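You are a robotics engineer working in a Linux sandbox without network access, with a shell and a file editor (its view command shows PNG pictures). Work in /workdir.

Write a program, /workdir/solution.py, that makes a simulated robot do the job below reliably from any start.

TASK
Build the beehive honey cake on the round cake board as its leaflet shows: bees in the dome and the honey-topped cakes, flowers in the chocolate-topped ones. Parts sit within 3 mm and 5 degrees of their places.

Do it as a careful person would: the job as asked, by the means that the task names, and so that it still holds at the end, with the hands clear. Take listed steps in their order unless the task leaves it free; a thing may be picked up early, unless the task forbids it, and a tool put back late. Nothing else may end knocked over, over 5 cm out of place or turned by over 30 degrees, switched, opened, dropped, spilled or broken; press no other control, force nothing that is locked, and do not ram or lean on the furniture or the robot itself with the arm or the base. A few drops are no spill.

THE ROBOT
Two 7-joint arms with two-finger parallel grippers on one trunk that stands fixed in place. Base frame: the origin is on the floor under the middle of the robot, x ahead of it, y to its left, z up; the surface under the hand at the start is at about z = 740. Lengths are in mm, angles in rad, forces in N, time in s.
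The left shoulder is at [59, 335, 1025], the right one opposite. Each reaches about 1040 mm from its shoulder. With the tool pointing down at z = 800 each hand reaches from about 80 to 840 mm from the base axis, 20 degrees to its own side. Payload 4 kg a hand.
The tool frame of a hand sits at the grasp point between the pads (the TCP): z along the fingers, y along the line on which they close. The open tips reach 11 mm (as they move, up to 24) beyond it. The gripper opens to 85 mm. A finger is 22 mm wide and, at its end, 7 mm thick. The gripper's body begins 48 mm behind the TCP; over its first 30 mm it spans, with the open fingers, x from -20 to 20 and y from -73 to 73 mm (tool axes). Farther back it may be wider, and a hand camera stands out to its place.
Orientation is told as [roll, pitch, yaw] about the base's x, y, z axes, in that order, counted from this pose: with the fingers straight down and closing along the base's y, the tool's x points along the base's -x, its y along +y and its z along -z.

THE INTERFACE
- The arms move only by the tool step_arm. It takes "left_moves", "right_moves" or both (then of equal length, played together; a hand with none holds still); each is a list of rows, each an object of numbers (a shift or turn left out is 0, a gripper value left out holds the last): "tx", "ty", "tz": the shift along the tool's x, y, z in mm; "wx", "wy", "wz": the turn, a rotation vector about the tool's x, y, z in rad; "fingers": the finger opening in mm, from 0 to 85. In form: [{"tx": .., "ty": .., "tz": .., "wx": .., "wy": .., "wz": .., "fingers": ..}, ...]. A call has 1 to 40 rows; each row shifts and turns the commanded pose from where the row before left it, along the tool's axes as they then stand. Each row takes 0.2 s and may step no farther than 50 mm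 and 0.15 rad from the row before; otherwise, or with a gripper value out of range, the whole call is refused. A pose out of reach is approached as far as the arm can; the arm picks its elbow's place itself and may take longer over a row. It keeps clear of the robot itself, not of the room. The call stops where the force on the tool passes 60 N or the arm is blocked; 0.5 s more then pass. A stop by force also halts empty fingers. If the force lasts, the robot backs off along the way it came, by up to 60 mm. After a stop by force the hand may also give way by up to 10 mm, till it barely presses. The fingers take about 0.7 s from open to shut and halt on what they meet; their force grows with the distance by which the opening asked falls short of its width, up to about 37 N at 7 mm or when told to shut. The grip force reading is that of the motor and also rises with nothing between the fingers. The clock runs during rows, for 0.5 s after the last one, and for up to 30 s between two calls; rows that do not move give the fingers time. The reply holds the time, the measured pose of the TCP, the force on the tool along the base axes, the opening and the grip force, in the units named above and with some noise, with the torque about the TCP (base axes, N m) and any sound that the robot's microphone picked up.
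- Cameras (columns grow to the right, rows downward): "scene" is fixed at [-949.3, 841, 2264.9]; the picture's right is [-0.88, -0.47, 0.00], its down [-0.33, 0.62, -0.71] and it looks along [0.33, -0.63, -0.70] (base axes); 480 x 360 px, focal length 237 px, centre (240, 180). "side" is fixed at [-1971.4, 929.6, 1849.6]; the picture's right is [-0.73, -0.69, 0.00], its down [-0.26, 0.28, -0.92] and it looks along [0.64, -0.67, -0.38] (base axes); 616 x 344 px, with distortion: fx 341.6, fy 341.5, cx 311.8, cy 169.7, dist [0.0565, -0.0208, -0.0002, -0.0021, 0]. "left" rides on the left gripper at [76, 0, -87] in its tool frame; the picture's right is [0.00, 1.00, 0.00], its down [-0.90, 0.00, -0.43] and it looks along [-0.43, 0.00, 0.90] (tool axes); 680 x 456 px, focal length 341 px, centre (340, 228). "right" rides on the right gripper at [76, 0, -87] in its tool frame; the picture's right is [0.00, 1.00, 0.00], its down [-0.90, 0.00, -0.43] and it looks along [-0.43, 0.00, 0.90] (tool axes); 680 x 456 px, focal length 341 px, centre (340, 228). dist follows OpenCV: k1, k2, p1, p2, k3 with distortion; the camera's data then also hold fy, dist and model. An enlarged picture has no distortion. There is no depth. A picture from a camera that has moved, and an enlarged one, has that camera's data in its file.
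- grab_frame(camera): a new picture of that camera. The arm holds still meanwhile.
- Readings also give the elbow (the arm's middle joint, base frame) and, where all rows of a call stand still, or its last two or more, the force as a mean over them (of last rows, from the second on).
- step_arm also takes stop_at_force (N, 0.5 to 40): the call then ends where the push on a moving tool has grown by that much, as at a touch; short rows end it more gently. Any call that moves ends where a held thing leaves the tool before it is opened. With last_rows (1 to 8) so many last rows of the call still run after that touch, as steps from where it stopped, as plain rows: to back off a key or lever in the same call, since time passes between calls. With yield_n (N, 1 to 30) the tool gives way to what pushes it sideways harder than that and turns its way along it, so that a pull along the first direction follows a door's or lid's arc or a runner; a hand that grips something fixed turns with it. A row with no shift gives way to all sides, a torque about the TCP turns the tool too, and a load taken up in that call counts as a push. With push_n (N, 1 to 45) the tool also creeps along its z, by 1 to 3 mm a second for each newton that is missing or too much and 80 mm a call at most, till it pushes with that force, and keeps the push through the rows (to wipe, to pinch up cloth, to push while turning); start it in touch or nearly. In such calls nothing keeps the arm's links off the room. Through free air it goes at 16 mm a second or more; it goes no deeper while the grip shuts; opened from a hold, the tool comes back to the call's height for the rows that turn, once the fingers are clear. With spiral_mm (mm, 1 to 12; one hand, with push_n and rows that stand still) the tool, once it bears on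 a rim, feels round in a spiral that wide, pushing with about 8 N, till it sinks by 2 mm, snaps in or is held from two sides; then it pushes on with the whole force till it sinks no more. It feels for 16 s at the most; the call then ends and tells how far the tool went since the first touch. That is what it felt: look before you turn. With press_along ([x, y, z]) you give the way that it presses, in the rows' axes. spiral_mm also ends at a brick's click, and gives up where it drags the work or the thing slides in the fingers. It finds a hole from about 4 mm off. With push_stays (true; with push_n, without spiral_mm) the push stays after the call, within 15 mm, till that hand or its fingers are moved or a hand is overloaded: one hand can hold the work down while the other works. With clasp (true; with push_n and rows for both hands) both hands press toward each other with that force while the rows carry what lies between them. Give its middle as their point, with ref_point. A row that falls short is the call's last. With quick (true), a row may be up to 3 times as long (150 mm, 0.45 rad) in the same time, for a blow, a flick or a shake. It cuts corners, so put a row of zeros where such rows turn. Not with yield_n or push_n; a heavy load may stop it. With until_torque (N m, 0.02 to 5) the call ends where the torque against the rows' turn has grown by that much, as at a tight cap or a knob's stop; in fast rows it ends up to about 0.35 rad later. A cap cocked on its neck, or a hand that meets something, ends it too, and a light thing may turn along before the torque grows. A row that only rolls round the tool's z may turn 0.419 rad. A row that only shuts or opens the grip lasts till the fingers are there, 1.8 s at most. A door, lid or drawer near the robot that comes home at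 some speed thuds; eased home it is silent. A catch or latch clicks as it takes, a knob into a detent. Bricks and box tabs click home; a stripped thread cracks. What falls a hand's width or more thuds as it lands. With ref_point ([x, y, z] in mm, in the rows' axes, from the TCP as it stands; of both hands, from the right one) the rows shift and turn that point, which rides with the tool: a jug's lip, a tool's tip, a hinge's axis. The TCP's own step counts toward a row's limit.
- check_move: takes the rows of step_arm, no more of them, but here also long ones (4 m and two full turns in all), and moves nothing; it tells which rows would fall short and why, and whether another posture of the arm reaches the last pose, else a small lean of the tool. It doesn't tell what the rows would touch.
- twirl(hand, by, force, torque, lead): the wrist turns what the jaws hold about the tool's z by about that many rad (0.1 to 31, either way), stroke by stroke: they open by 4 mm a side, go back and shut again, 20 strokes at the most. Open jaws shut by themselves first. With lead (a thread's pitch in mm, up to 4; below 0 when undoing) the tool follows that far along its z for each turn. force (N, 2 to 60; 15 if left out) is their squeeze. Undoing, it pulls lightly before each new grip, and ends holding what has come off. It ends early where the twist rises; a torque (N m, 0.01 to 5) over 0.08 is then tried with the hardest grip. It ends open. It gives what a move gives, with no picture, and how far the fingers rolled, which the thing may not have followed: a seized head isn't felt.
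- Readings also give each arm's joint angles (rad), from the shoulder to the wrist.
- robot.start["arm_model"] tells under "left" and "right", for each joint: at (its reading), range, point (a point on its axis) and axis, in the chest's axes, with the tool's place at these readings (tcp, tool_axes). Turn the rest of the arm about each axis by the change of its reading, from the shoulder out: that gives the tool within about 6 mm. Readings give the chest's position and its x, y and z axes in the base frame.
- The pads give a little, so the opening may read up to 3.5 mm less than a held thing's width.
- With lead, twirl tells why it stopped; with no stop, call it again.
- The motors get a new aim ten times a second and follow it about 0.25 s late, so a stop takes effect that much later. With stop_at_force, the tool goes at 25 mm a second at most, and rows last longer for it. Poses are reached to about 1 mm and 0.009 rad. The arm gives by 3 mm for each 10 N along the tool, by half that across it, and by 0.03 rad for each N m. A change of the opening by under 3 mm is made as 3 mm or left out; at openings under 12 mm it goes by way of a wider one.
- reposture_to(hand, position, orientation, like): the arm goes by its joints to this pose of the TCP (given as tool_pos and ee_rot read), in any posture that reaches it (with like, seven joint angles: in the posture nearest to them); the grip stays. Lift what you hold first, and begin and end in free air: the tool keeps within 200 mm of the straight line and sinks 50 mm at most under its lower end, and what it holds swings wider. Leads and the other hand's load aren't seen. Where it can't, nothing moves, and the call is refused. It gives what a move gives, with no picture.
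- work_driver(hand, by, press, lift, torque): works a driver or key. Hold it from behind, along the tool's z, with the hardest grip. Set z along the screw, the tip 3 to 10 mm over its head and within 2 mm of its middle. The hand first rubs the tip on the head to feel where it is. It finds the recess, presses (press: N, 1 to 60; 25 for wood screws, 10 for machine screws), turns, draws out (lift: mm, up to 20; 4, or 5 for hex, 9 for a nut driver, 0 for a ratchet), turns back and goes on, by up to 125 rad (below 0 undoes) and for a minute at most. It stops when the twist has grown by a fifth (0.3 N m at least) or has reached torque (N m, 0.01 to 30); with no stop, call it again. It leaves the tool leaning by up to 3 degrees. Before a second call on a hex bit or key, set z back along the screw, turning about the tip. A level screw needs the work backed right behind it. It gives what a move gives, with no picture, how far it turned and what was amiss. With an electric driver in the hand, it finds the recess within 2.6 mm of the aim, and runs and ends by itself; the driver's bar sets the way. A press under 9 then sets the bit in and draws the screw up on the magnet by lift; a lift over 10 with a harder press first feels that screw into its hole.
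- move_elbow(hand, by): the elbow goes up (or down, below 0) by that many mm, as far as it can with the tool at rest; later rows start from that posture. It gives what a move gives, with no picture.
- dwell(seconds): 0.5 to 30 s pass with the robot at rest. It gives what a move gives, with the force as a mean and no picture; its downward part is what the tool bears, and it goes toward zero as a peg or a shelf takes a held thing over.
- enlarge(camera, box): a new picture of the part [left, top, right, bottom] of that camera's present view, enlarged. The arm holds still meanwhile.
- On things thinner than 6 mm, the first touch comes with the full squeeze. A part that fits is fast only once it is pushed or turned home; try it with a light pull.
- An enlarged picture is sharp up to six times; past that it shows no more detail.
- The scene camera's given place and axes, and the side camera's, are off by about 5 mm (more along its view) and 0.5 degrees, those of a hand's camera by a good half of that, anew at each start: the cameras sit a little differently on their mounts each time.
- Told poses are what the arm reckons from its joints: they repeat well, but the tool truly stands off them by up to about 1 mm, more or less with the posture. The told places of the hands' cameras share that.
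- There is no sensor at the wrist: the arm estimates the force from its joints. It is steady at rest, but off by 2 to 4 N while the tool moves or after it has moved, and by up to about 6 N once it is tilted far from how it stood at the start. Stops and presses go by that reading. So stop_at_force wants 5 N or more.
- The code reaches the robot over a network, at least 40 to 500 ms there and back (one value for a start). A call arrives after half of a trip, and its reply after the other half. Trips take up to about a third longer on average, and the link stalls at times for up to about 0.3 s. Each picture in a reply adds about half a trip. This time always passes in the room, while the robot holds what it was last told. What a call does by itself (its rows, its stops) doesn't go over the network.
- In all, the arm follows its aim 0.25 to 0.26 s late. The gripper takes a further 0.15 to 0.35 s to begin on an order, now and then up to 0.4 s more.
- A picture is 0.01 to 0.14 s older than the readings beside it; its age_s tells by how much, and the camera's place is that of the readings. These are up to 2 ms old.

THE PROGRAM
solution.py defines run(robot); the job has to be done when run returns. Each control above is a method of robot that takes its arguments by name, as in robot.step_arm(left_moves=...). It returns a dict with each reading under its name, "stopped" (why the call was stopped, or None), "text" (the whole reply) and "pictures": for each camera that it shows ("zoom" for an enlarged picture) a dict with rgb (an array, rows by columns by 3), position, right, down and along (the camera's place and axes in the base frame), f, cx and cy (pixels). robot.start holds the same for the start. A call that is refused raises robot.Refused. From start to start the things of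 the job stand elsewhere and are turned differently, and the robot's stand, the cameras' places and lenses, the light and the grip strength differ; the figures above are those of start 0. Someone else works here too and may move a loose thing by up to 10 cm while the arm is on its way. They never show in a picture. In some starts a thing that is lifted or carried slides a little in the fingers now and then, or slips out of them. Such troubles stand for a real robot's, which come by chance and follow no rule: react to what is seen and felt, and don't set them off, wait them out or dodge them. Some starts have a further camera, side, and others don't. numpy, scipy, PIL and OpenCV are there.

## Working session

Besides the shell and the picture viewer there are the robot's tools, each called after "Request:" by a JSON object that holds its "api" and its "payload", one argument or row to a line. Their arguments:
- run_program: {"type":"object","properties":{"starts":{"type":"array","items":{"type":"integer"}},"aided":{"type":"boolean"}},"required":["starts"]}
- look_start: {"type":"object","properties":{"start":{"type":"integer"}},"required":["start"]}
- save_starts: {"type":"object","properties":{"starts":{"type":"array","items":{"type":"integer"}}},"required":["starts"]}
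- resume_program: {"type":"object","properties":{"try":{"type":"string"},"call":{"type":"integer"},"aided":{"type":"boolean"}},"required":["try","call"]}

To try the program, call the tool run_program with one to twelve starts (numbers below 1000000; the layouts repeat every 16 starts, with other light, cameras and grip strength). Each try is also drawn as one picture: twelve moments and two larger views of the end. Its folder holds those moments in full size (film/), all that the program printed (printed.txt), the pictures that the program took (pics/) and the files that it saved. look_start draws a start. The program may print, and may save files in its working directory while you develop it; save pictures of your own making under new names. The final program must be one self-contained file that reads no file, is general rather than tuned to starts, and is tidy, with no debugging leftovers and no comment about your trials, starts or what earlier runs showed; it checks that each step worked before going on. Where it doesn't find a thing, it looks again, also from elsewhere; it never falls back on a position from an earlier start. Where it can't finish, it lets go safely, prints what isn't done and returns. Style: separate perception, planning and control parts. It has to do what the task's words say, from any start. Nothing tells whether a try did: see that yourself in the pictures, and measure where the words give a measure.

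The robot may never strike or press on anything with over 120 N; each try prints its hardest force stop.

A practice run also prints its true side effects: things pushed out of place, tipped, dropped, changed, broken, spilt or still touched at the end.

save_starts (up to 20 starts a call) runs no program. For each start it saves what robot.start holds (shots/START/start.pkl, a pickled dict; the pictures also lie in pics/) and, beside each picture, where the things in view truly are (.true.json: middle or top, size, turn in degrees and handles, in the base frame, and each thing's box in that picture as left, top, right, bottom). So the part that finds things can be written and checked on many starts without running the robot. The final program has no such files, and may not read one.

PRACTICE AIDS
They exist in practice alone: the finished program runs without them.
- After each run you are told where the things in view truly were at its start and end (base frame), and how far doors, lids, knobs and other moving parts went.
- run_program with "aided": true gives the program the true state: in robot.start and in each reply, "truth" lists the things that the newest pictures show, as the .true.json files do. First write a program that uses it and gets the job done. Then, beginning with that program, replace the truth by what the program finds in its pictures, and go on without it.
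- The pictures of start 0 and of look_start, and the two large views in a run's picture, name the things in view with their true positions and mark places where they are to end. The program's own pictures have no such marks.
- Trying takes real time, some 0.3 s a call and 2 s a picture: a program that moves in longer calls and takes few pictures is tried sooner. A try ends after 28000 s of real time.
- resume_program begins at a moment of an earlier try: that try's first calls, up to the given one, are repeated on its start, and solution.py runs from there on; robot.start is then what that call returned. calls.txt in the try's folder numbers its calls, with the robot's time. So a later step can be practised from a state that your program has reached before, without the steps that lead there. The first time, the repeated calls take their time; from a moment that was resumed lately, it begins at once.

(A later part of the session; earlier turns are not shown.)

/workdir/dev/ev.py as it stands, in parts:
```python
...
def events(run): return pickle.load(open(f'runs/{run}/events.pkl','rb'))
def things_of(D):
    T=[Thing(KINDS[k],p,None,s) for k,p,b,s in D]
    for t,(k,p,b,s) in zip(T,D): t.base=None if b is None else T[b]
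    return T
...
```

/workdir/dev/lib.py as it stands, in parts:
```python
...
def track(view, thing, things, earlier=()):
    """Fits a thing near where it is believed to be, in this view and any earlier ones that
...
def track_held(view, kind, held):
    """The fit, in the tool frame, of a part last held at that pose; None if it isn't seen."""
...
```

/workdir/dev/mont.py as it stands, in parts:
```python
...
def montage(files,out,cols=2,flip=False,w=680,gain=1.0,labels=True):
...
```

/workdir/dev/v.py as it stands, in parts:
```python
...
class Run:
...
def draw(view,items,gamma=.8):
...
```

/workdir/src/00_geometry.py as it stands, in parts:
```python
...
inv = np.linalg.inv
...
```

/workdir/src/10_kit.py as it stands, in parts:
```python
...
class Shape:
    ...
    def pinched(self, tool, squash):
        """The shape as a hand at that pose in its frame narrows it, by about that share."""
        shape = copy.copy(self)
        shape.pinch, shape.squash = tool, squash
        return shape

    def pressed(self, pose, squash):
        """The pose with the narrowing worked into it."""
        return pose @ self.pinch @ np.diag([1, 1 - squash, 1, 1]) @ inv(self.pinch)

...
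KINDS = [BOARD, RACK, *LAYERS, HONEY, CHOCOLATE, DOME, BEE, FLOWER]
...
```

```bash
cd /workdir && cat src/50_job.py; cat dev/log.py dev/rec.py dev/l.sh dev/q3.py; cat build.py
```

```text
# ======================================================================================
# The job
# ======================================================================================

AIMED_AT = 1.8, 3.5 * DEGREE         # a part that was just put farther off than this is set again
TOLERATED = 2.7, 4.5 * DEGREE        # the task's tolerance, less that of a measurement
BEARABLE = 4.0, 10 * DEGREE          # work goes on atop a part that seems no farther off than this
ATTEMPTS, ROUNDS = 14, 3

# Stations of the survey: rows of (x, z, forward lean), and each arm's y.
SURVEY_ROWS = (440, 1030, 0), (640, 1150, 0.7), (610, 1030, 0.12), (740, 1030, 0.55)
SURVEY_COLUMNS = {"right": (-400, -80), "left": (470, 170)}
SURVEY_SHIFTS = (0, 0, 0), (-30, -60, 20), (-30, 60, 20)


class Job:
    def __init__(self, robot):
        self.hands, self.places = Hands(robot), leaflet()
        self.world, self.survey_shifts = self.hands.world, itertools.cycle(SURVEY_SHIFTS)

    @property
    def board(self):
        return next(iter(self.world.all_of(BOARD)), None)

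    def wake(self):
        """Sends the arms to their sides, and measures where their cameras sit."""
        for arm in self.hands.arms:
            views = arm.look_at_pads()
            with suppress(Mishap):
                arm.go_home()
            calibrate(arm.camera, views + arm.look_at_pads())

    def survey(self):
        """Looks the whole table over, in pairs of pictures, for what is missing of the kit and
        for what is in the way. Each survey looks from other places than the one before."""
        pairs, world, shift = [], self.world, next(self.survey_shifts)
        for arm in self.hands.arms:
            for row, (x, z, lean) in enumerate(SURVEY_ROWS):
                turn = spin(-lean * Y) @ spin(TAU / 2 * Z) @ POINTING_DOWN
                for y in SURVEY_COLUMNS[arm.side][::(-1) ** row]:
                    with suppress(Mishap):
                        self.hands.travel(arm, frame(np.add((x, y, z), shift), turn), 0)
                        first = arm.look()
                        arm.move(shifted(arm.aim, 40 * Y), 41)
                        pairs.append((first, arm.look()))
        world.things += detect([view for view, _ in pairs if view.tool[2, 3] < 1100], KINDS,
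                               world.things)
        if pairs:
            world.set_clutter(pillars(np.vstack([stereo_points(*pair, world.things)
                                                 for pair in pairs])))

    def confirm(self, thing, pose, first):
        """Tells whether a close look, from another side than the first, shows the thing there."""
        away = unit((pose[:3, 3] - first.eye) * (1, 1, 0)) * 60
        eyes = [pose[:3, 3] + aside + (-back, 0, 190) for back in (0, 70, 140)
                for aside in (away, np.cross(away, Z), np.cross(Z, away))]
        found = replace(thing, pose=pose, base=None)
        view, others = self.hands.go_and_look(found.position, eyes, found.hull, 20), self.world.besides(thing)
        fit = track(view, found, others, [first.screened(found, others)])
        if not fit or fit.quality < SURE - 0.05 or any(
                overlap(Thing(thing.kind, fit.pose), other) for other in others if other.kind is thing.kind):
            return False
        self.world.correct(thing, fit.pose)
        thing.base, thing.studied, thing.lost = self.world.under(thing), False, False
        return True

    def search(self, thing):
        """Finds a lost thing again: from where the hand is, then from above round where it was.
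        If it is nowhere near, it is forgotten."""
        last = np.r_[thing.position[:2], TABLE]
        for offset in [None, 0 * X, *(110 * heading(around(4)))]:
            with suppress(Mishap):
                if offset is None:
                    view = self.hands.active.look()
                else:
                    eyes = [last + offset + (-back, 0, 300) for back in (0, 100, 200)]
                    view = self.hands.go_and_look(last + offset, eyes)
                if any(self.confirm(thing, pose, view)
                       for pose in sightings(view, thing, self.world.besides(thing))):
                    return
        self.world.forget(thing)

    def find_doorway(self, ring):
        """Looks at the ring's side from one way after another, to learn how it is turned.
        A doorway that no view shows is taken to be in the part that was not seen."""
        unseen, bearing = np.ones(360), yaw_of(ring.pose) - TAU / 4
        for _ in range(5):
            eyes = [ring.position + out * heading(bearing + aside) + up * Z
                    for aside in (0, 0.35, -0.35, 0.7, -0.7) for out, up in ((190, 190), (150, 170))]
            view = self.hands.go_and_look(ring.position, eyes, ring.hull)
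            if not self.hands.measure(view, ring):
                raise Lost(ring)
            darkness = doorway_darkness(view.screened(ring, self.world.things), ring)
            unseen[np.isfinite(darkness)] = 0
            best = np.argmax(np.nan_to_num(darkness))
            ring.studied = darkness[best] > 0.4 and np.isfinite(darkness[[best - 2, best - 358]]).all()
            if not darkness[best] > 0.25:
                best = np.argmax(sum(np.roll(unseen, step) * (90 - abs(step)) for step in range(-45, 46)))
            bearing = best * DEGREE
            if ring.studied:
                break
        ring.pose = ring.pose @ level(0 * Z, bearing + TAU / 4 - yaw_of(ring.pose))

    def is_filled(self, place, limits=TOLERATED):
        part = place.part
        return (part in self.world.things and not part.lost
                and part.base is (place.below.part if place.below else self.board)
                and part.base is not None and (part.studied or part.kind is not DOORWAY)
                and np.less(misplacement(place, self.board), limits).all())

    def recover(self):
        """Gets the hand clear, checks what it holds, and finds whatever is lost."""
        hands = self.hands
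        hands.back_off()
        if hands.load:
            with suppress(Lost):
                hands.check_load(hands.active.look(hands.load_hull()))
        if hands.load and any(thing.lost for thing in self.world.things):
            hands.lay_down()
        for thing in list(self.world.things):
            if thing.lost and thing in self.world.things:
                self.search(thing)

    def bring(self, part, goals, done):
        """Moves a part toward the goal sites, transfer by transfer, until it is seen to be done."""
        hands, made, failed = self.hands, [], []
        for _ in range(ATTEMPTS):
            step = None
            try:
                self.recover()
                if part not in self.world.things or not goals():
                    break
                if part.kind is DOORWAY and not part.studied and not hands.load:
                    self.find_doorway(part)
                if not hands.load and done():
                    return True
                grip = (hands.active, hands.grasp) if hands.load else None
                step = plan_step(self.world, hands.arms, part, goals(), grip, made, failed)
                if step:
                    if not hands.load:
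                        hands.take(part, step)
                    hands.put(step)
                    made.append(step)
                elif hands.load:
                    hands.lay_down()
                elif not hands.active.at_home:
                    hands.park()
                else:
                    break
            except Mishap as mishap:
                print(f"{part.kind.name}: {mishap}")
                if step and not isinstance(mishap, Lost):
                    failed.append(step)
        self.free_hand()
        return False

    def set_aside(self, part):
        """Lays a part on a free spot of the table, after whatever rests on it."""
        start = part.position
        return (all(self.set_aside(load) for load in self.world.resting_on(part))
                and self.bring(part, lambda: [site for site in table_sites(self.world, part)
                                              if flat_distance(site.poses[0][:3, 3], start) > 80],
                               lambda: part.base is None and flat_distance(part.position, start) > 60))

    def fill(self, place):
        """Brings a part to the place: any that is free, after taking away what lies on it or in
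        the place, and if need be the loose parts round it. Tells whether one is seen to sit there."""
        world = self.world

        def goals():
            ready = self.board and (not place.below or self.is_filled(place.below, BEARABLE))
            return [goal_site(place, self.board)] if ready else []

        def bring():
            in_the_way = [thing for site in goals() for thing in world.taking_up(place.part, site)]
            return (all(self.set_aside(thing) for thing in world.resting_on(place.part) + in_the_way)
                    and self.bring(place.part, goals, lambda: self.is_filled(place, AIMED_AT))
                    or self.is_filled(place))

        taken = [other.part for other in self.places
                 if other is not place and self.is_filled(other, BEARABLE)]
        parts = [part for part in world.all_of(place.kind) if part not in taken]
        parts.sort(key=lambda part: (part is not place.part, not part.base, -world.room_around(part)))
        for place.part in parts:
            if bring():
                return True
        return bool(parts) and any(
            place.part in world.things and goals() and self.set_aside(other) and bring()
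            for other in world.loose_near(place.part))

    def inspect(self):
        """Looks at the board and at each thing on it once more."""
        hands, board = self.hands, self.board
        for stack in ([place.part for place in self.places
                       if self.is_filled(place) and flat_distance(place.point, foot.point) < 1]
                      for foot in self.places if not foot.below):
            if stack:
                top = stack[-1].top
                eyes = [top + (-back, 0, up) for up in (170, 220) for back in (0, 60, 120)]
                if not hands.measure(hands.go_and_look(top, eyes), board):
                    raise Lost(board)
                wide = hands.active.look(np.vstack([part.hull for part in stack]))
                for part in stack:
                    view = hands.active.look(part.hull) if part.kind.tip and len(stack) > 2 else wide
                    part.lost = not hands.measure(view, part)

    def free_hand(self):
        with suppress(Mishap):
            self.hands.back_off()
            if self.hands.load:
                self.hands.lay_down()

    def open_places(self):
        return [place for place in self.places if not self.is_filled(place)]

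    def build(self):
        """Fills the places in their order, then checks them all; what is amiss is done again."""
        self.wake()
        for _ in range(ROUNDS):
            for place in self.places:
                for _ in SURVEY_SHIFTS:
                    if any(len(self.world.all_of(kind)) < kind.count for kind in (BOARD, place.kind)):
                        self.survey()
                if not self.is_filled(place) and not self.fill(place):
                    break
            else:
                with suppress(Mishap):
                    self.inspect()
                    if not self.open_places():
                        return

    def finish(self):
        """Lets go, takes the hands away and tells what isn't done."""
        self.free_hand()
        with suppress(Mishap):
            self.hands.park()
        for place in self.open_places():
            print(f"Not done: a {place.kind.name} is not in its place.")


def run(robot):
    job = Job(robot)
    try:
        job.build()
    finally:
        job.finish()
# development instrumentation: records pictures and prints what the job believes
import sys,traceback
NAME={'round cake board':BOARD,'doorway cake layer':DOORWAY,'widest plain cake layer':LAYERS[1],'wide cake layer':LAYERS[2],'medium cake layer':LAYERS[3],'narrow cake layer':LAYERS[4],'solid cake layer':LAYERS[5],'glazed cake dome':DOME,'honey-topped comb cake':HONEY,'chocolate-topped comb cake':CHOCOLATE,'sugar bee':BEE,'sugar flower':FLOWER}
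G={};EV=[];LOG=open('log.txt','w')
def say(*a): print('%4.0f c%d'%(G['r'].last['time'],G['r'].calls),*a,file=LOG,flush=True)
def mid(kind,pose):
    h=kind.shape.cloud;return apply(pose,(h.min(0)+h.max(0))/2)
def vs(kind,pose):
    T=G['r'].truth;T=T['things'] if isinstance(T,dict) else T
    c=[u for u in T or [] if NAME.get(u['name']) is kind]
    if not c: return ''
    u=min(c,key=lambda u:norm(u['centre']-mid(kind,pose)));return 'ERR %s true yaw %s tilt %s foot %s'%((mid(kind,pose)-u['centre']).round(1),u['yaw'],u['tilt'],u['foot_top_z'][0])
def desc(T): return 'lean %.0f az %.0f cam%s'%(np.degrees(np.arccos(-T[2,2].round(6))),np.degrees(np.arctan2(T[1,2],T[0,2])) if T[2,2]>-.999 else np.degrees(np.arctan2(T[1,0],T[0,0])),'^' if T[2,0]>.05 else 'v' if T[2,0]<-.05 else '-')
def dump(things): return [(KINDS.index(t.kind),t.pose,things.index(t.base) if t.base in things else None,t.studied) for t in things]
def after(owner,name,fn):
    old=owner[name] if isinstance(owner,dict) else getattr(owner,name)
    def new(*a,**k):
        t0=time.process_time();r=old(*a,**k);G['dt']=time.process_time()-t0;fn(r,*a,**k);return r
    if isinstance(owner,dict): owner[name]=new
    else: setattr(owner,name,new)
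def _track(r,view,thing,things,earlier=()):
    EV.append(dict(ev='track',pic=view.i,things=dump(things),i=things.index(thing) if thing in things else None,earlier=[v.i for v in earlier],fit=r and tuple(r)))
    say('  p%d'%view.i,thing.kind.name[:9],'NONE' if r is None else fs(r)+' d %s '%(r.pose[:3,3]-thing.position).round(1),vs(thing.kind,thing.pose if r is None else r.pose))
def _held(r,view,kind,held,*a,**k):
    EV.append(dict(ev='held',pic=view.i,kind=KINDS.index(kind),held=held,fit=r and r.pose,squash=r and r.squash));q=r and 'q %.2f sq %.2f'%(r.quality,r.squash);r=r and r.pose
    say('  p%d'%view.i,'held',q,'NONE' if r is None else 'd %s turn %s'%((r[:3,3]-held[:3,3]).round(1),np.degrees(spin_vector(r@inv(held))).round(1)),vs(kind,view.tool@(held if r is None else r)))
def _plan(st,world,arms,part,goals,grip=None,*a):
    say('PLAN',part.kind.name,part.position.round(),'%.0fs'%G['dt'],st and '%s cost %.1f w%.1f %s > %s %s'%(st.arm.side,st.cost,st.grasp.width,'HELD' if grip else desc(part.pose@st.grasp.tool),'goal' if st.site in goals else 'hold' if st.site.base else 'table',desc(st.pose@st.grasp.tool)))
    if not grip: checkpoint()
def checkpoint():
    j=G['job'];T=j.world.things
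    pickle.dump(dict(things=dump(T),cells=np.array(j.world.clutter.data),parts=[T.index(p.part) if p.part in T else None for p in j.places],cams={a.side:(a.camera.mount,a.camera.cast) for a in j.hands.arms},active=j.hands.active.side),open('ck%d.pkl'%G['r'].calls,'wb'))
def _look(v,arm,*a,**k): v.i=G['r'].n-1
after(globals(),'track',_track);after(globals(),'track_held',_held);after(globals(),'plan_step',_plan);after(Arm,'look',_look)
after(globals(),'detect',lambda r,views,kinds,*a:say('detect p%d %.0fs'%(views[-1].i,G['dt']),[(t.kind.name[:9],t.position.round().tolist()) for t in r] if len(kinds)<5 else ('missing',[k.name for k in KINDS for _ in range(k.count-sum(t.kind is k for t in [*r,*a[0]]))])))
after(globals(),'calibrate',lambda f,*a:say('cal %.2f'%f.quality))
after(Arm,'set_gap',lambda r,a,*g:say('  gap asked %.1f is %.1f force %.1f'%(g[-1],a.gap,a.grip_force)))
after(Arm,'lower_to',lambda r,a,z,*k:say('  lowered off',np.r_[a.offset(G['goal'])[:2],a.pose[2,3]-z].round(1),'F',a.read('wrist_force'),'gap %.1f grip %.1f'%(a.gap,a.grip_force)))
after(Arm,'align',lambda r,a,g,p:G.update(goal=g))
after(Job,'find_doorway',lambda r,j,t:say('door yaw %.1f'%np.degrees(yaw_of(t.pose)),vs(t.kind,t.pose)))
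def mis(j,p):
    if p.part not in j.world.things or not j.board: return '-'
    r=misplacement(p,j.board);return '%.1f/%.1f'%(r[0],np.degrees(r[1]))
after(Job,'is_filled',lambda r,j,p,*l:l and p.part.base and say('CHECK',p.kind.name,mis(j,p),r))
after(Job,'inspect',lambda r,j:say('INSPECT',*[mis(j,p)+'' if j.is_filled(p) else '!'+mis(j,p) for p in j.places]))
after(Job,'fill',lambda r,j,p:say('FILL',j.places.index(p),p.kind.name,r))
after(Hands,'lay_down',lambda r,h:say('LAID DOWN'))
after(Mishap,'__init__',lambda r,s,*a:say('MISHAP',*a))
def _job(r,j,robot):
    G['job']=j;S=globals().get('STATE')
    if S:
        S=pickle.loads(S);T=j.world.things=[Thing(KINDS[k],p,None,s) for k,p,b,s in S['things']];j.world.clutter=cKDTree(S['cells'])
        for t,(k,p,b,s) in zip(T,S['things']): t.base=None if b is None else T[b]
        for p,i in zip(j.places,S['parts']): p.part=None if i is None else T[i]
        for a in j.hands.arms:
            a.camera.mount,a.camera.cast=S['cams'][a.side]
            if a.side==S['active']: j.hands.active=a
        j.wake=lambda:None
after(Job,'__init__',_job)
_run=run
def run(robot):
    G['r']=Recorder(robot)
    try: _run(G['r'])
    except Exception: traceback.print_exc(file=LOG);print(traceback.format_exc()[-400:])
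    finally:
        pickle.dump(EV,open('events.pkl','wb'));pickle.dump({a.side:a.camera.mount for a in G['job'].hands.arms},open('mounts.pkl','wb'));checkpoint();say('END cpu %.0f'%time.process_time())
import pickle,time
np.set_printoptions(precision=2,suppress=True,linewidth=200)
class Recorder:
    def __init__(s,robot):
        s.robot=robot;s.start=robot.start;s.Refused=robot.Refused;s.last={k:v for k,v in robot.start.items() if k not in('pictures','arm_model')};s.n=0;s.calls=0;s.truth=robot.start.get('truth')
    def __getattr__(s,name):
        def call(**k):
            r=getattr(s.robot,name)(**k);s.calls+=1
            if r.get('pictures'):
                s.truth=r.get('truth');pic=dict(list(r['pictures'].values())[0]);pic['png']=cv2.imencode('.png',pic.pop('rgb'))[1]
                pickle.dump(dict(pic=pic,side=k['camera'],r=s.last,truth=s.truth,call=s.calls),open('p%03d.pkl'%s.n,'wb'));s.n+=1
            elif 'time' in r: s.last={k:v for k,v in r.items() if k!='pictures'}
            return r
        return call
def fs(f): return '%s yaw %.1f tilt %.1f q %.2f seen %.2f'%(f.pose[:3,3],np.degrees(yaw_of(f.pose)),np.degrees(tilt_of(f.pose)),f.quality,f.seen)
#!/bin/bash
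# dev/l.sh RUN from_time to_time [grep]
awk -v a=$2 -v b=$3 '$1>=a && $1<=b' runs/$1/log.txt | grep -E "${4:-.}" | sed -E 's/\[ +/[/g; s/ +\]/]/g; s/  +/ /g; s/true yaw/Y/; s/ seen [0-9.]+//; s/([0-9]\.[0-9])[0-9]([] ])/\1\2/g; s/\.( |\])/\1/g; s/\.0( |\]|$)/\1/g'
# re-run track on recorded events, from the truth's z, and compare with truth
from dev.ba import *
import collections
def mid(kind,pose):
    h=kind.shape.cloud;return apply(pose,(h.min(0)+h.max(0))/2)
st=collections.defaultdict(list)
for run in sys.argv[1:]:
    R=Run(run)
    for e in events(run):
        t0=time.time()
        if e['ev']=='held':
            k=KINDS[e['kind']];v=R[e['pic']];f=track_held(v,k,e['held']);p0=v.tool@e['held'];f=f and f._replace(pose=v.tool@f.pose);key='held'
        elif e['i'] is not None:
            T=things_of(e['things']);t=T[e['i']];k=t.kind;v=R[e['pic']];p0=t.pose
            if t.in_hole: t.pose=level(t.base.top+k.seat*Z,yaw_of(t.pose))
            f=track(v,t,T);key='based' if t.base else 'table'
        else: continue
        u=truth_of(v,k,p0)
        if not u: continue
        near=norm(u['centre']-mid(k,p0))<15
        if not f or not near:
            if f or near: print(run,e['pic'],k.name,key,'MISS' if near else 'FALSE %.2f'%f.quality,u['tilt'])
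            continue
        d=mid(k,f.pose)-u['centre'];dt=np.degrees(tilt_of(f.pose))-u['tilt']
        dy=np.degrees(wrap(np.arctan2(f.pose[1,0],f.pose[0,0])-u['yaw']*DEGREE,TAU/k.folds)) if k.folds and k is not DOORWAY else 0
        if norm(d)>2.5 or abs(dt)>4 or abs(dy)>3: print(run,e['pic'],k.name,key,'q %.2f'%f.quality,d,'tilt %d %+.1f yaw %+.1f'%(u['tilt'],dt,dy))
        else: st[k.name[:9],key].append([*d,dt,dy,f.quality,time.time()-t0])
for k,a in sorted(st.items()):
    a=np.array(a);print('%-10s%-6s n%3d'%(*k,len(a)),'rms',np.sqrt((a[:,:5]**2).mean(0)).round(1),'z %+.1f q %.2f min %.2f t %.1f'%(a[:,2].mean(),a[:,5].mean(),a[:,5].min(),a[:,6].max()))
import glob,sys
src=''.join(open(f).read() for f in sorted(glob.glob('/workdir/src/*.py')))
open('/workdir/dev/lib.py','w').write(src.rstrip()+'\n')
if len(sys.argv)>1:
    extra=''.join('\n\n'+open(f).read() for f in sys.argv[1:] if f!='final')
    open('/workdir/solution.py','w').write(src.rstrip()+'\n'+extra)
```

```bash
cd /workdir && cat dev/ba.py dev/ev.py dev/sub.py dev/state.py dev/x1.py; ls runs; ls dev
```

```text
# shape bundle adjustment from recorded close-ups
from dev.ev import *
from dev.s1 import NAME
def truth_of(v,k,p):
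    c=[u for u in v.truth if NAME.get(u['name']) is k]
    return min(c,key=lambda u:norm(u['centre']-p[:3,3])) if c else None
def samples(runs,kind,held=True):
    for run in runs:
        R=Run(run)
        for e in events(run):
            if e['fit'] is None: continue
            if e['ev']=='track' and e['i'] is not None and KINDS[e['things'][e['i']][0]] is kind:
                T=things_of(e['things']);t=T[e['i']];v=R[e['pic']].screened(t,T);p=e['fit'][0]
            elif e['ev']=='held' and held and KINDS[e['kind']] is kind: v=R[e['pic']];p=v.tool@e['fit'];t=None
            else: continue
            u=truth_of(v,kind,p);v.run=run
            if u: yield v,p,u,t
def gather(v,shape,pose,rad,buried=False):
    out=[]
    for i,p in enumerate(shape.pieces):
        if p.tone is None or buried and i==len(shape.pieces)-1: continue
        s=copy.copy(shape);s.pieces=tuple(q if q is p else (lambda c:(setattr(c,'tone',None),c)[1])(copy.copy(q)) for q in shape.pieces)
        m=match_edges(v,s,pose,rad)
        if m: out.append((i,m.normals*p.sign,m.pixels,m.weights))
    return out
def resid(v,V,pose,M):
    g=v.pixel_size(pose[:3,3])
    return np.concatenate([((v.project(apply(pose,V[i]))@n.T).max(0)-(n*q).sum(1))*g for i,n,q,w in M])
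def nudge(p,d): return frame(p[:3,3]+d[:3],spin(d[3:])@p[:3,:3])
def adjust(make,th,S,rads=(1.5,1.2,1,.8,.6,.5,.5),sig=(.7,.7,.7,.015,.015,.01),ths=1.):
    th=np.array(th,float);th0=th.copy();P=[s[1] for s in S];K=np.diag(1/np.square(sig))
    for rad in rads:
        sh=make(th);V=[p.vertices for p in sh.pieces];dV=[[p.vertices for p in make(th+.01*e).pieces] for e in np.eye(len(th))]
        H=np.eye(len(th))/np.square(ths);b=H@(th-th0);keep=[];allr=[]
        for j,(v,p0,bur) in enumerate(S):
            M=gather(v,sh,P[j],rad,bur)
            if not M: continue
            r=resid(v,V,P[j],M);w=np.concatenate([m[3] for m in M]);allr.append(r[w>.5]);w=w/(1+(r/max(.12,rad/4))**2)/.3**2
            A=np.array([(resid(v,d,P[j],M)-r)/.01 for d in dV]).T;B=np.array([(resid(v,V,nudge(P[j],1e-3*e),M)-r)/1e-3 for e in np.eye(6)]).T
            dr=np.r_[P[j][:3,3]-p0[:3,3],spin_vector(P[j]@inv(p0))]
            Bi=inv(B.T*w@B+K);AB=A.T*w@B;gb=B.T*w@r+K@dr
            H=H+A.T*w@A-AB@Bi@AB.T;b=b+A.T*w@r-AB@Bi@gb;keep.append((j,Bi,AB,gb))
        d=-np.linalg.solve(H,b);th=th+d
        for j,Bi,AB,gb in keep: P[j]=nudge(P[j],-Bi@(gb+AB.T@d))
        r=np.concatenate(allr)
    print('median |r| %.3f in .3: %.2f'%(np.median(abs(r)),np.mean(abs(r)<.3)),th.round(2).tolist())
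    D=np.array([np.r_[p[:3,3]-s[1][:3,3],np.degrees(spin_vector(p@inv(s[1])))] for p,s in zip(P,S)]);print('pose mean',D.mean(0),'sd',D.std(0),len(S))
    return th,P
def crop(v,shape,pose,r=22):
    im=draw(v,[(shape,pose)]);c=v.project(apply(pose,shape.hull.centre));h=r/v.pixel_size(pose[:3,3])
    return cv2.warpAffine(im,np.array([[170/h,0,170-c[0]*170/h],[0,170/h,170-c[1]*170/h]]),(340,340))
def sheet(ims,cols=4):
    ims=ims+[0*ims[0]]*(-len(ims)%cols);cv2.imwrite('view/a.png',np.vstack([np.hstack(ims[i:i+cols]) for i in range(0,len(ims),cols)]))
# python3 -m dev.ev RUN cols pics... : draw the recorded fits on the recorded pictures
from dev.v import *
def events(run): return pickle.load(open(f'runs/{run}/events.pkl','rb'))
def things_of(D):
    T=[Thing(KINDS[k],p,None,s) for k,p,b,s in D]
    for t,(k,p,b,s) in zip(T,D): t.base=None if b is None else T[b]
    return T
if __name__=='__main__':
    run=sys.argv[1];R=Run(run);E=events(run);c=int(sys.argv[2]);ims=[]
    for a in sys.argv[3:]:
        a=list(map(int,a.split('-')))
        for i in range(a[0],a[-1]+1):
            v=R[i];it=[]
            for e in E:
                if e['pic']!=i or os.environ.get('RAW'): continue
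                if e['ev']=='track' and e['i'] is not None: k,p=e['things'][e['i']][:2];it.append((KINDS[k].shape,e['fit'][0] if e['fit'] else p,'%.2f'%e['fit'][1] if e['fit'] else 'NONE'))
                if e['ev']=='held': it.append((KINDS[e['kind']].shape,KINDS[e['kind']].shape.pinched(inv(e['held']),0).pressed(v.tool@(e['held'] if e['fit'] is None else e['fit']),e.get('squash') or 0),'NONE' if e['fit'] is None else ''))
            ims.append(draw(v,it))
    montage(ims,'view/a.png',cols=c,w=min(680,1360//c))
import glob
def sub(f,a,b):
    f,=glob.glob(f'/workdir/src/{f}*') if f[0].isdigit() else ['/workdir/'+f]
    s=open(f).read();assert s.count(a)==1,(f,a,s.count(a));open(f,'w').write(s.replace(a,b))
def between(f,a,z,b):
    f,=glob.glob(f'/workdir/src/{f}*') if f[0].isdigit() else ['/workdir/'+f]
    s=open(f).read();assert s.count(a)==1,(f,a,s.count(a));i=s.index(a);j=s.index(z,i+1) if z else len(s);open(f,'w').write(s[:i]+b+s[j:])
import sys
open('/workdir/dev/_state.py','w').write('STATE=%r\n'%open(f'/workdir/runs/{sys.argv[1]}/ck{sys.argv[2]}.pkl','rb').read())
def tr(a,kind,tag):
    v=a.look();T=G['r'].truth;T=T['things'] if isinstance(T,dict) else T
    u=[u for u in T if NAME.get(u['name']) is kind][0]
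    say(tag,'p%d'%v.i,'z %.1f gap %.1f grip %.1f'%(a.pose[2,3],a.gap,a.grip_force),a.read('wrist_force'),u['centre'],u['yaw'],u['tilt'],u.get('size'))
def build(j):
    a=j.hands.active;k=LAYERS[1];t=j.world.all_of(k)[0]
    for gaps in ([25.8],[31.9,28.85,25.8,25.8,25.8,22.7],[22.7],[28.85,25.8,22.7,19.6],[0]):
        a.set_gap(*gaps);a.call('dwell',seconds=2);g,f=a.gap,a.grip_force
        v=a.look(t.hull);f1=refine([v],k.shape,t.pose,resting(k),(5,4,3,2,1,.7),.1)
        a.set_gap(38);a.call('dwell',seconds=2)
        v=a.look(t.hull);f2=refine([v],k.shape,t.pose,resting(k),(5,4,3,2,1,.7),.02)
        say('held gap %.1f force %.1f squash %.3f q %.2f; after %.3f q %.2f'%(g,f,f1.squash,f1.quality,f2.squash,f2.quality))
Job.build=build;Job.finish=lambda j:None
002_start0
003_start0
004_start0
005_start0
006_start0
007_start0
008_start0
008_start1
009_start2
009_start3
009_start4
009_start5
009_start6
009_start7
010_start3
010_start5
010_start8
010_start9
011_start2
012_start0
012_start2
013_start0
013_start2
014_start0
015_start0
_state.py
arm0.py
ba.py
ba1.py
ba2.py
ba3.py
ba4.py
base.py
cal0.pkl
cal0b.pkl
cal0b.py
colstat.py
d1.py
e1.py
e2.py
e3.py
ev.py
k1.py
k2.py
l.sh
lib.py
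log.py
m1.py
m10.py
m11.py
m2.py
m3.py
m4.py
m5.py
m6.py
m7.py
m8.py
m9.py
mont.py
p1.py
q1.py
q2.py
q3.py
rec.py
s1.py
s2.py
s3.py
s4.py
s5.py
show.py
state.py
sub.py
u.py
v.py
x1.py
```

```bash
cd /workdir && python3 build.py && time python3 -m dev.q3 013_start2
```

```text
013_start2 81 dome held q 0.77 [-4.51 -2.33 -8.92] tilt 1 +1.9 yaw +0.0
013_start2 130 sugar bee held q 0.85 [-0.09  1.6  -2.35] tilt 6 -1.5 yaw +0.5
013_start2 131 sugar bee held q 0.82 [-0.5   0.87 -2.61] tilt 6 +0.5 yaw +0.3
013_start2 132 sugar bee based MISS 44
013_start2 146 dome based q 0.64 [ 0.15 -0.18 -0.82] tilt 0 +6.5 yaw +0.0
013_start2 147 sugar bee held q 0.54 [-8.64 -4.42 -5.98] tilt 19 -6.1 yaw +2.9
013_start2 147 dome based q 0.90 [-5.27 -0.36 -7.33] tilt 0 +110.4 yaw +0.0
013_start2 148 sugar bee held q 0.55 [-3.56 -3.9  -6.12] tilt 29 -15.2 yaw +0.5
013_start2 148 dome based q 0.85 [-0.5  -0.58  3.7 ] tilt 0 +5.0 yaw +0.0
013_start2 149 sugar bee based MISS 60
013_start2 151 sugar bee table FALSE 0.92 90
013_start2 152 sugar bee table FALSE 0.89 90
013_start2 153 sugar bee held FALSE 0.93 60
013_start2 154 sugar bee held FALSE 0.93 90
013_start2 155 sugar bee table FALSE 0.92 90
013_start2 156 sugar bee table FALSE 0.98 90
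013_start2 157 sugar bee table FALSE 0.98 90
013_start2 158 sugar bee held FALSE 0.93 60
013_start2 159 sugar bee held FALSE 0.90 60
013_start2 160 sugar bee based FALSE 0.90 60
013_start2 161 sugar bee based FALSE 0.91 60
013_start2 162 sugar bee based FALSE 0.94 60
013_start2 163 sugar bee held FALSE 0.98 60
013_start2 163 dome based q 0.59 [ 0.09 -0.16 -0.27] tilt 0 +5.3 yaw +0.0
013_start2 164 sugar bee held FALSE 0.97 57
013_start2 164 dome based MISS 1
013_start2 165 sugar bee based q 0.78 [-1.04  0.32 -3.13] tilt 98 -7.4 yaw -3.0
013_start2 166 sugar bee based q 0.87 [1.59 1.68 3.51] tilt 98 +34.3 yaw -0.9
013_start2 167 sugar bee based q 0.88 [1.7  1.91 3.85] tilt 98 +38.5 yaw -1.1
013_start2 168 sugar bee held q 0.79 [ 2.34  0.67 -6.94] tilt 98 -60.0 yaw -2.7
013_start2 169 sugar bee held q 0.73 [ 2.26  0.05 -7.7 ] tilt 95 -60.9 yaw -2.4
013_start2 170 sugar bee based q 0.71 [ 6.52  0.66 -7.16] tilt 91 -89.8 yaw -1.6
013_start2 171 sugar bee based q 0.77 [ 4.4   0.52 -6.91] tilt 91 -75.2 yaw -1.7
013_start2 172 sugar bee based q 0.79 [ 0.08 -0.28  1.43] tilt 91 +16.2 yaw +0.2
013_start2 173 sugar bee held q 0.75 [ 0.83  1.06 -1.93] tilt 91 -11.0 yaw -4.4
013_start2 174 sugar bee held q 0.71 [ 2.79 -0.27 -6.97] tilt 87 -57.6 yaw -2.5
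013_start2 175 sugar bee based q 0.71 [ 6.6  -0.13 -3.45] tilt 61 -60.8 yaw +0.1
013_start2 179 dome based q 0.99 [-2.38 -0.48 -0.06] tilt 0 +16.0 yaw +0.0
013_start2 183 sugar bee held q 0.79 [-0.25  1.44 -1.38] tilt 61 -1.5 yaw -3.3
013_start2 184 dome based q 0.85 [ 0.37 -0.43  3.28] tilt 0 +4.6 yaw +0.0
013_start2 232 sugar flower table FALSE 0.99 0
013_start2 233 sugar flower table FALSE 1.00 0
013_start2 234 sugar flower held FALSE 0.94 0
013_start2 235 sugar flower held FALSE 0.98 0
013_start2 236 sugar flower table FALSE 0.99 0
board     table  n 26 rms [0.4 0.4 0.6 0.  0.1] z -0.5 q 0.91 min 0.78 t 0.1
chocolate based  n 17 rms [0.4 0.4 0.8 0.  0.2] z +0.3 q 0.95 min 0.92 t 0.0
chocolate held   n  6 rms [0.3 0.4 0.7 0.5 0.3] z -0.4 q 0.96 min 0.94 t 0.0
chocolate table  n  6 rms [0.4 0.3 0.4 0.  0.3] z -0.0 q 0.96 min 0.94 t 0.0
dome      based  n 13 rms [0.4 0.4 0.7 0.3 0. ] z -0.1 q 0.85 min 0.78 t 0.1
dome      held   n  1 rms [0.  0.8 1.4 0.4 0. ] z -1.4 q 0.67 min 0.67 t 0.2
dome      table  n  2 rms [0.3 0.5 0.7 0.  0. ] z -0.3 q 0.96 min 0.96 t 0.0
doorway l based  n  2 rms [0.8 0.4 0.1 0.  0. ] z -0.1 q 1.00 min 1.00 t 0.0
doorway l held   n  2 rms [0.3 0.7 0.4 0.  0. ] z +0.2 q 0.91 min 0.90 t 0.0
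doorway l table  n  7 rms [0.3 0.4 0.1 0.  0. ] z -0.1 q 1.00 min 1.00 t 0.0
honey-top based  n  9 rms [0.4 0.6 0.8 0.  0.3] z +0.2 q 0.94 min 0.84 t 0.1
honey-top held   n  6 rms [0.5 0.6 1.1 0.8 0.4] z +0.8 q 0.95 min 0.85 t 0.2
honey-top table  n  6 rms [0.3 0.4 0.5 0.  0.1] z +0.4 q 0.96 min 0.88 t 0.0
medium la based  n  1 rms [0.1 0.3 0.2 0.  0. ] z -0.2 q 1.00 min 1.00 t 0.0
medium la held   n  2 rms [0.7 0.2 0.5 1.2 0. ] z -0.0 q 0.99 min 0.99 t 0.0
medium la table  n  2 rms [0.1 0.7 0.1 0.  0. ] z -0.0 q 1.00 min 1.00 t 0.0
narrow la based  n  1 rms [0.4 0.4 1.  0.  0. ] z -1.0 q 1.00 min 1.00 t 0.0
narrow la held   n  2 rms [0.1 0.1 0.4 0.6 0. ] z -0.4 q 0.96 min 0.93 t 0.0
narrow la table  n  2 rms [0.3 0.2 0.3 0.  0. ] z -0.2 q 1.00 min 1.00 t 0.0
solid lay based  n  1 rms [0.1 0.3 0.9 0.  0. ] z -0.9 q 1.00 min 1.00 t 0.0
solid lay held   n  2 rms [0.4 0.4 0.9 1.2 0. ] z -0.9 q 1.00 min 1.00 t 0.0
solid lay table  n  2 rms [0.3 0.2 0.3 0.  0. ] z -0.2 q 1.00 min 1.00 t 0.0
sugar bee based  n 18 rms [0.3 0.3 0.5 0.5 0.7] z +0.2 q 0.93 min 0.86 t 7.9
sugar bee held   n 16 rms [0.4 0.8 0.8 0.9 1. ] z -0.2 q 0.92 min 0.79 t 0.5
sugar bee table  n 10 rms [0.8 0.8 0.2 0.4 0.4] z -0.1 q 0.97 min 0.93 t 0.0
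sugar flo based  n 21 rms [0.4 0.8 1.4 0.4 0.2] z +1.4 q 0.98 min 0.96 t 0.0
sugar flo held   n 14 rms [0.7 1.  0.6 0.5 0.2] z -0.5 q 0.98 min 0.96 t 0.0
sugar flo table  n  2 rms [1.  0.2 0.2 0.1 0.2] z +0.2 q 0.99 min 0.99 t 0.0
wide laye based  n  1 rms [0.6 0.3 0.5 0.  0. ] z -0.5 q 1.00 min 1.00 t 0.0
wide laye held   n  2 rms [0.6 0.1 0.8 0.6 0. ] z -0.7 q 1.00 min 1.00 t 0.0
wide laye table  n  2 rms [0.4 0.5 0.4 0.  0. ] z +0.3 q 1.00 min 1.00 t 0.0
widest pl based  n  1 rms [0.4 0.5 0.4 0.  0. ] z -0.4 q 1.00 min 1.00 t 0.0
widest pl held   n  2 rms [0.5 0.2 0.1 0.3 0. ] z -0.1 q 1.00 min 1.00 t 0.0
widest pl table  n  2 rms [0.6 0.2 0.1 0.  0. ] z +0.1 q 1.00 min 1.00 t 0.0
real	2m12.506s
user	2m12.378s
sys	0m0.156s
```

```bash
cd /workdir && cat dev/v.py && cat > dev/q4.py <<'E'
# python3 -m dev.q4 RUN cols pics... : redo the recorded fits with the present code and draw them
from dev.ba import *
run=sys.argv[1];R=Run(run);E=events(run);c=int(sys.argv[2]);ims=[]
for i in map(int,sys.argv[3:]):
    v=R[i];it=[]
    for e in E:
        if e['pic']!=i: continue
        if e['ev']=='held':
            k=KINDS[e['kind']];f=track_held(v,k,e['held'])
            if f: it.append((k.shape,k.shape.pinched(inv(e['held']),0).pressed(v.tool@f.pose,f.squash),'%.2f %.2f'%(f.quality,f.squash)))
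        elif e['i'] is not None:
            T=things_of(e['things']);t=T[e['i']];f=track(v,t,T)
            if f: it.append((t.kind.shape,f.pose,'%.2f'%f.quality))
    ims.append(draw(v,it))
montage(ims,'view/a.png',cols=c,w=min(680,1360//c))
E
python3 -m dev.q4 013_start2 2 80 81 146 179
```

```text
import pickle,json,time,glob,sys,os
from dev.lib import *
import dev.lib as lib
from dev.mont import montage
np.set_printoptions(precision=2,suppress=True,linewidth=170)
def ld(n,run):
    d=pickle.load(open(f'/workdir/runs/{run}/{n if isinstance(n,str) else "p%03d"%n}.pkl','rb'))
    if 'png' in d['pic']: d['pic']['rgb']=cv2.imdecode(d['pic']['png'],1)
    return d
def toolpose(r,h): return frame(r[h+'_tool_pos'],Rotation.from_euler('xyz',r[h+'_ee_rot']).as_matrix()@np.diag([-1.,1,-1]))
class Run:
    def __init__(s,run):
        s.run=run;s.n=len(glob.glob(f'/workdir/runs/{run}/p[0-9]*.pkl'));s.cam={}
        for i in(0,1):
            d=ld(i,run);s.cam[d['side']]=Camera(d['pic'],toolpose(d['r'],d['side']))
        f=f'/workdir/runs/{run}/mounts.pkl'
        if os.path.exists(f):
            s.told={h:c.mount for h,c in s.cam.items()}
            for h,m in pickle.load(open(f,'rb')).items(): s.cam[h].mount=m
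    def __getitem__(s,i):
        d=ld(i,s.run);h=d['side'];v=View(d['pic'],s.cam[h],toolpose(d['r'],h),d['r'][h+'_finger_gap']);v.side=h;v.i=i
        t=d['truth'] or [];v.truth=t['things'] if isinstance(t,dict) else t;return v
def draw(view,items,gamma=.8):
    im=np.ascontiguousarray((255*np.clip(view.rgb[...,::-1]/255,0,1)**gamma).astype(np.uint8))
    cs,_=cv2.findContours(view.clear.astype(np.uint8),cv2.RETR_LIST,cv2.CHAIN_APPROX_NONE);cv2.drawContours(im,cs,-1,(120,60,60),1)
    for it in items:
        shape,pose=it[:2]
        _,px,n,t,_=view.trace(shape,pose)
        for p,k in zip(px,t): cv2.circle(im,(int(p[0]*8),int(p[1]*8)),12 if view.focal>400 else 5,[(255,0,0),(255,0,255),(0,200,0),(0,255,255),(0,0,255)][k],-1,cv2.LINE_AA,3)
        if len(it)>2 and len(px): cv2.putText(im,it[2],tuple(np.clip(px.min(0).astype(int),12,600).tolist()),0,.5,(0,255,0),1,cv2.LINE_AA)
    if hasattr(view,'i'): cv2.putText(im,str(view.i),(5,445),0,1,(0,255,0),2)
    return im
def fs(f): return '%s yaw %.1f tilt %.1f q %.2f seen %.2f'%(f.pose[:3,3],np.degrees(yaw_of(f.pose)),np.degrees(tilt_of(f.pose)),f.quality,f.seen)
M0=frame((76,0,-87),np.array([[0,1,0],[-.9021,0,-.4315],[-.4315,0,.9021]]).T)
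def oldview(n,run,h='right',gap=85.,_c={}):
    if not _c: _c.update(Run('008_start0').cam)
    d=ld(n,run);p=d['pic'];T=frame(p['position'],Rotation.from_matrix(np.c_[p['right'],p['down'],p['along']]).as_matrix())@inv(M0)
    return View(p,_c[h],shifted(T,[0,1.8,.7] if h=='right' else [0,1.3,1]),d.get('gap',gap))
```

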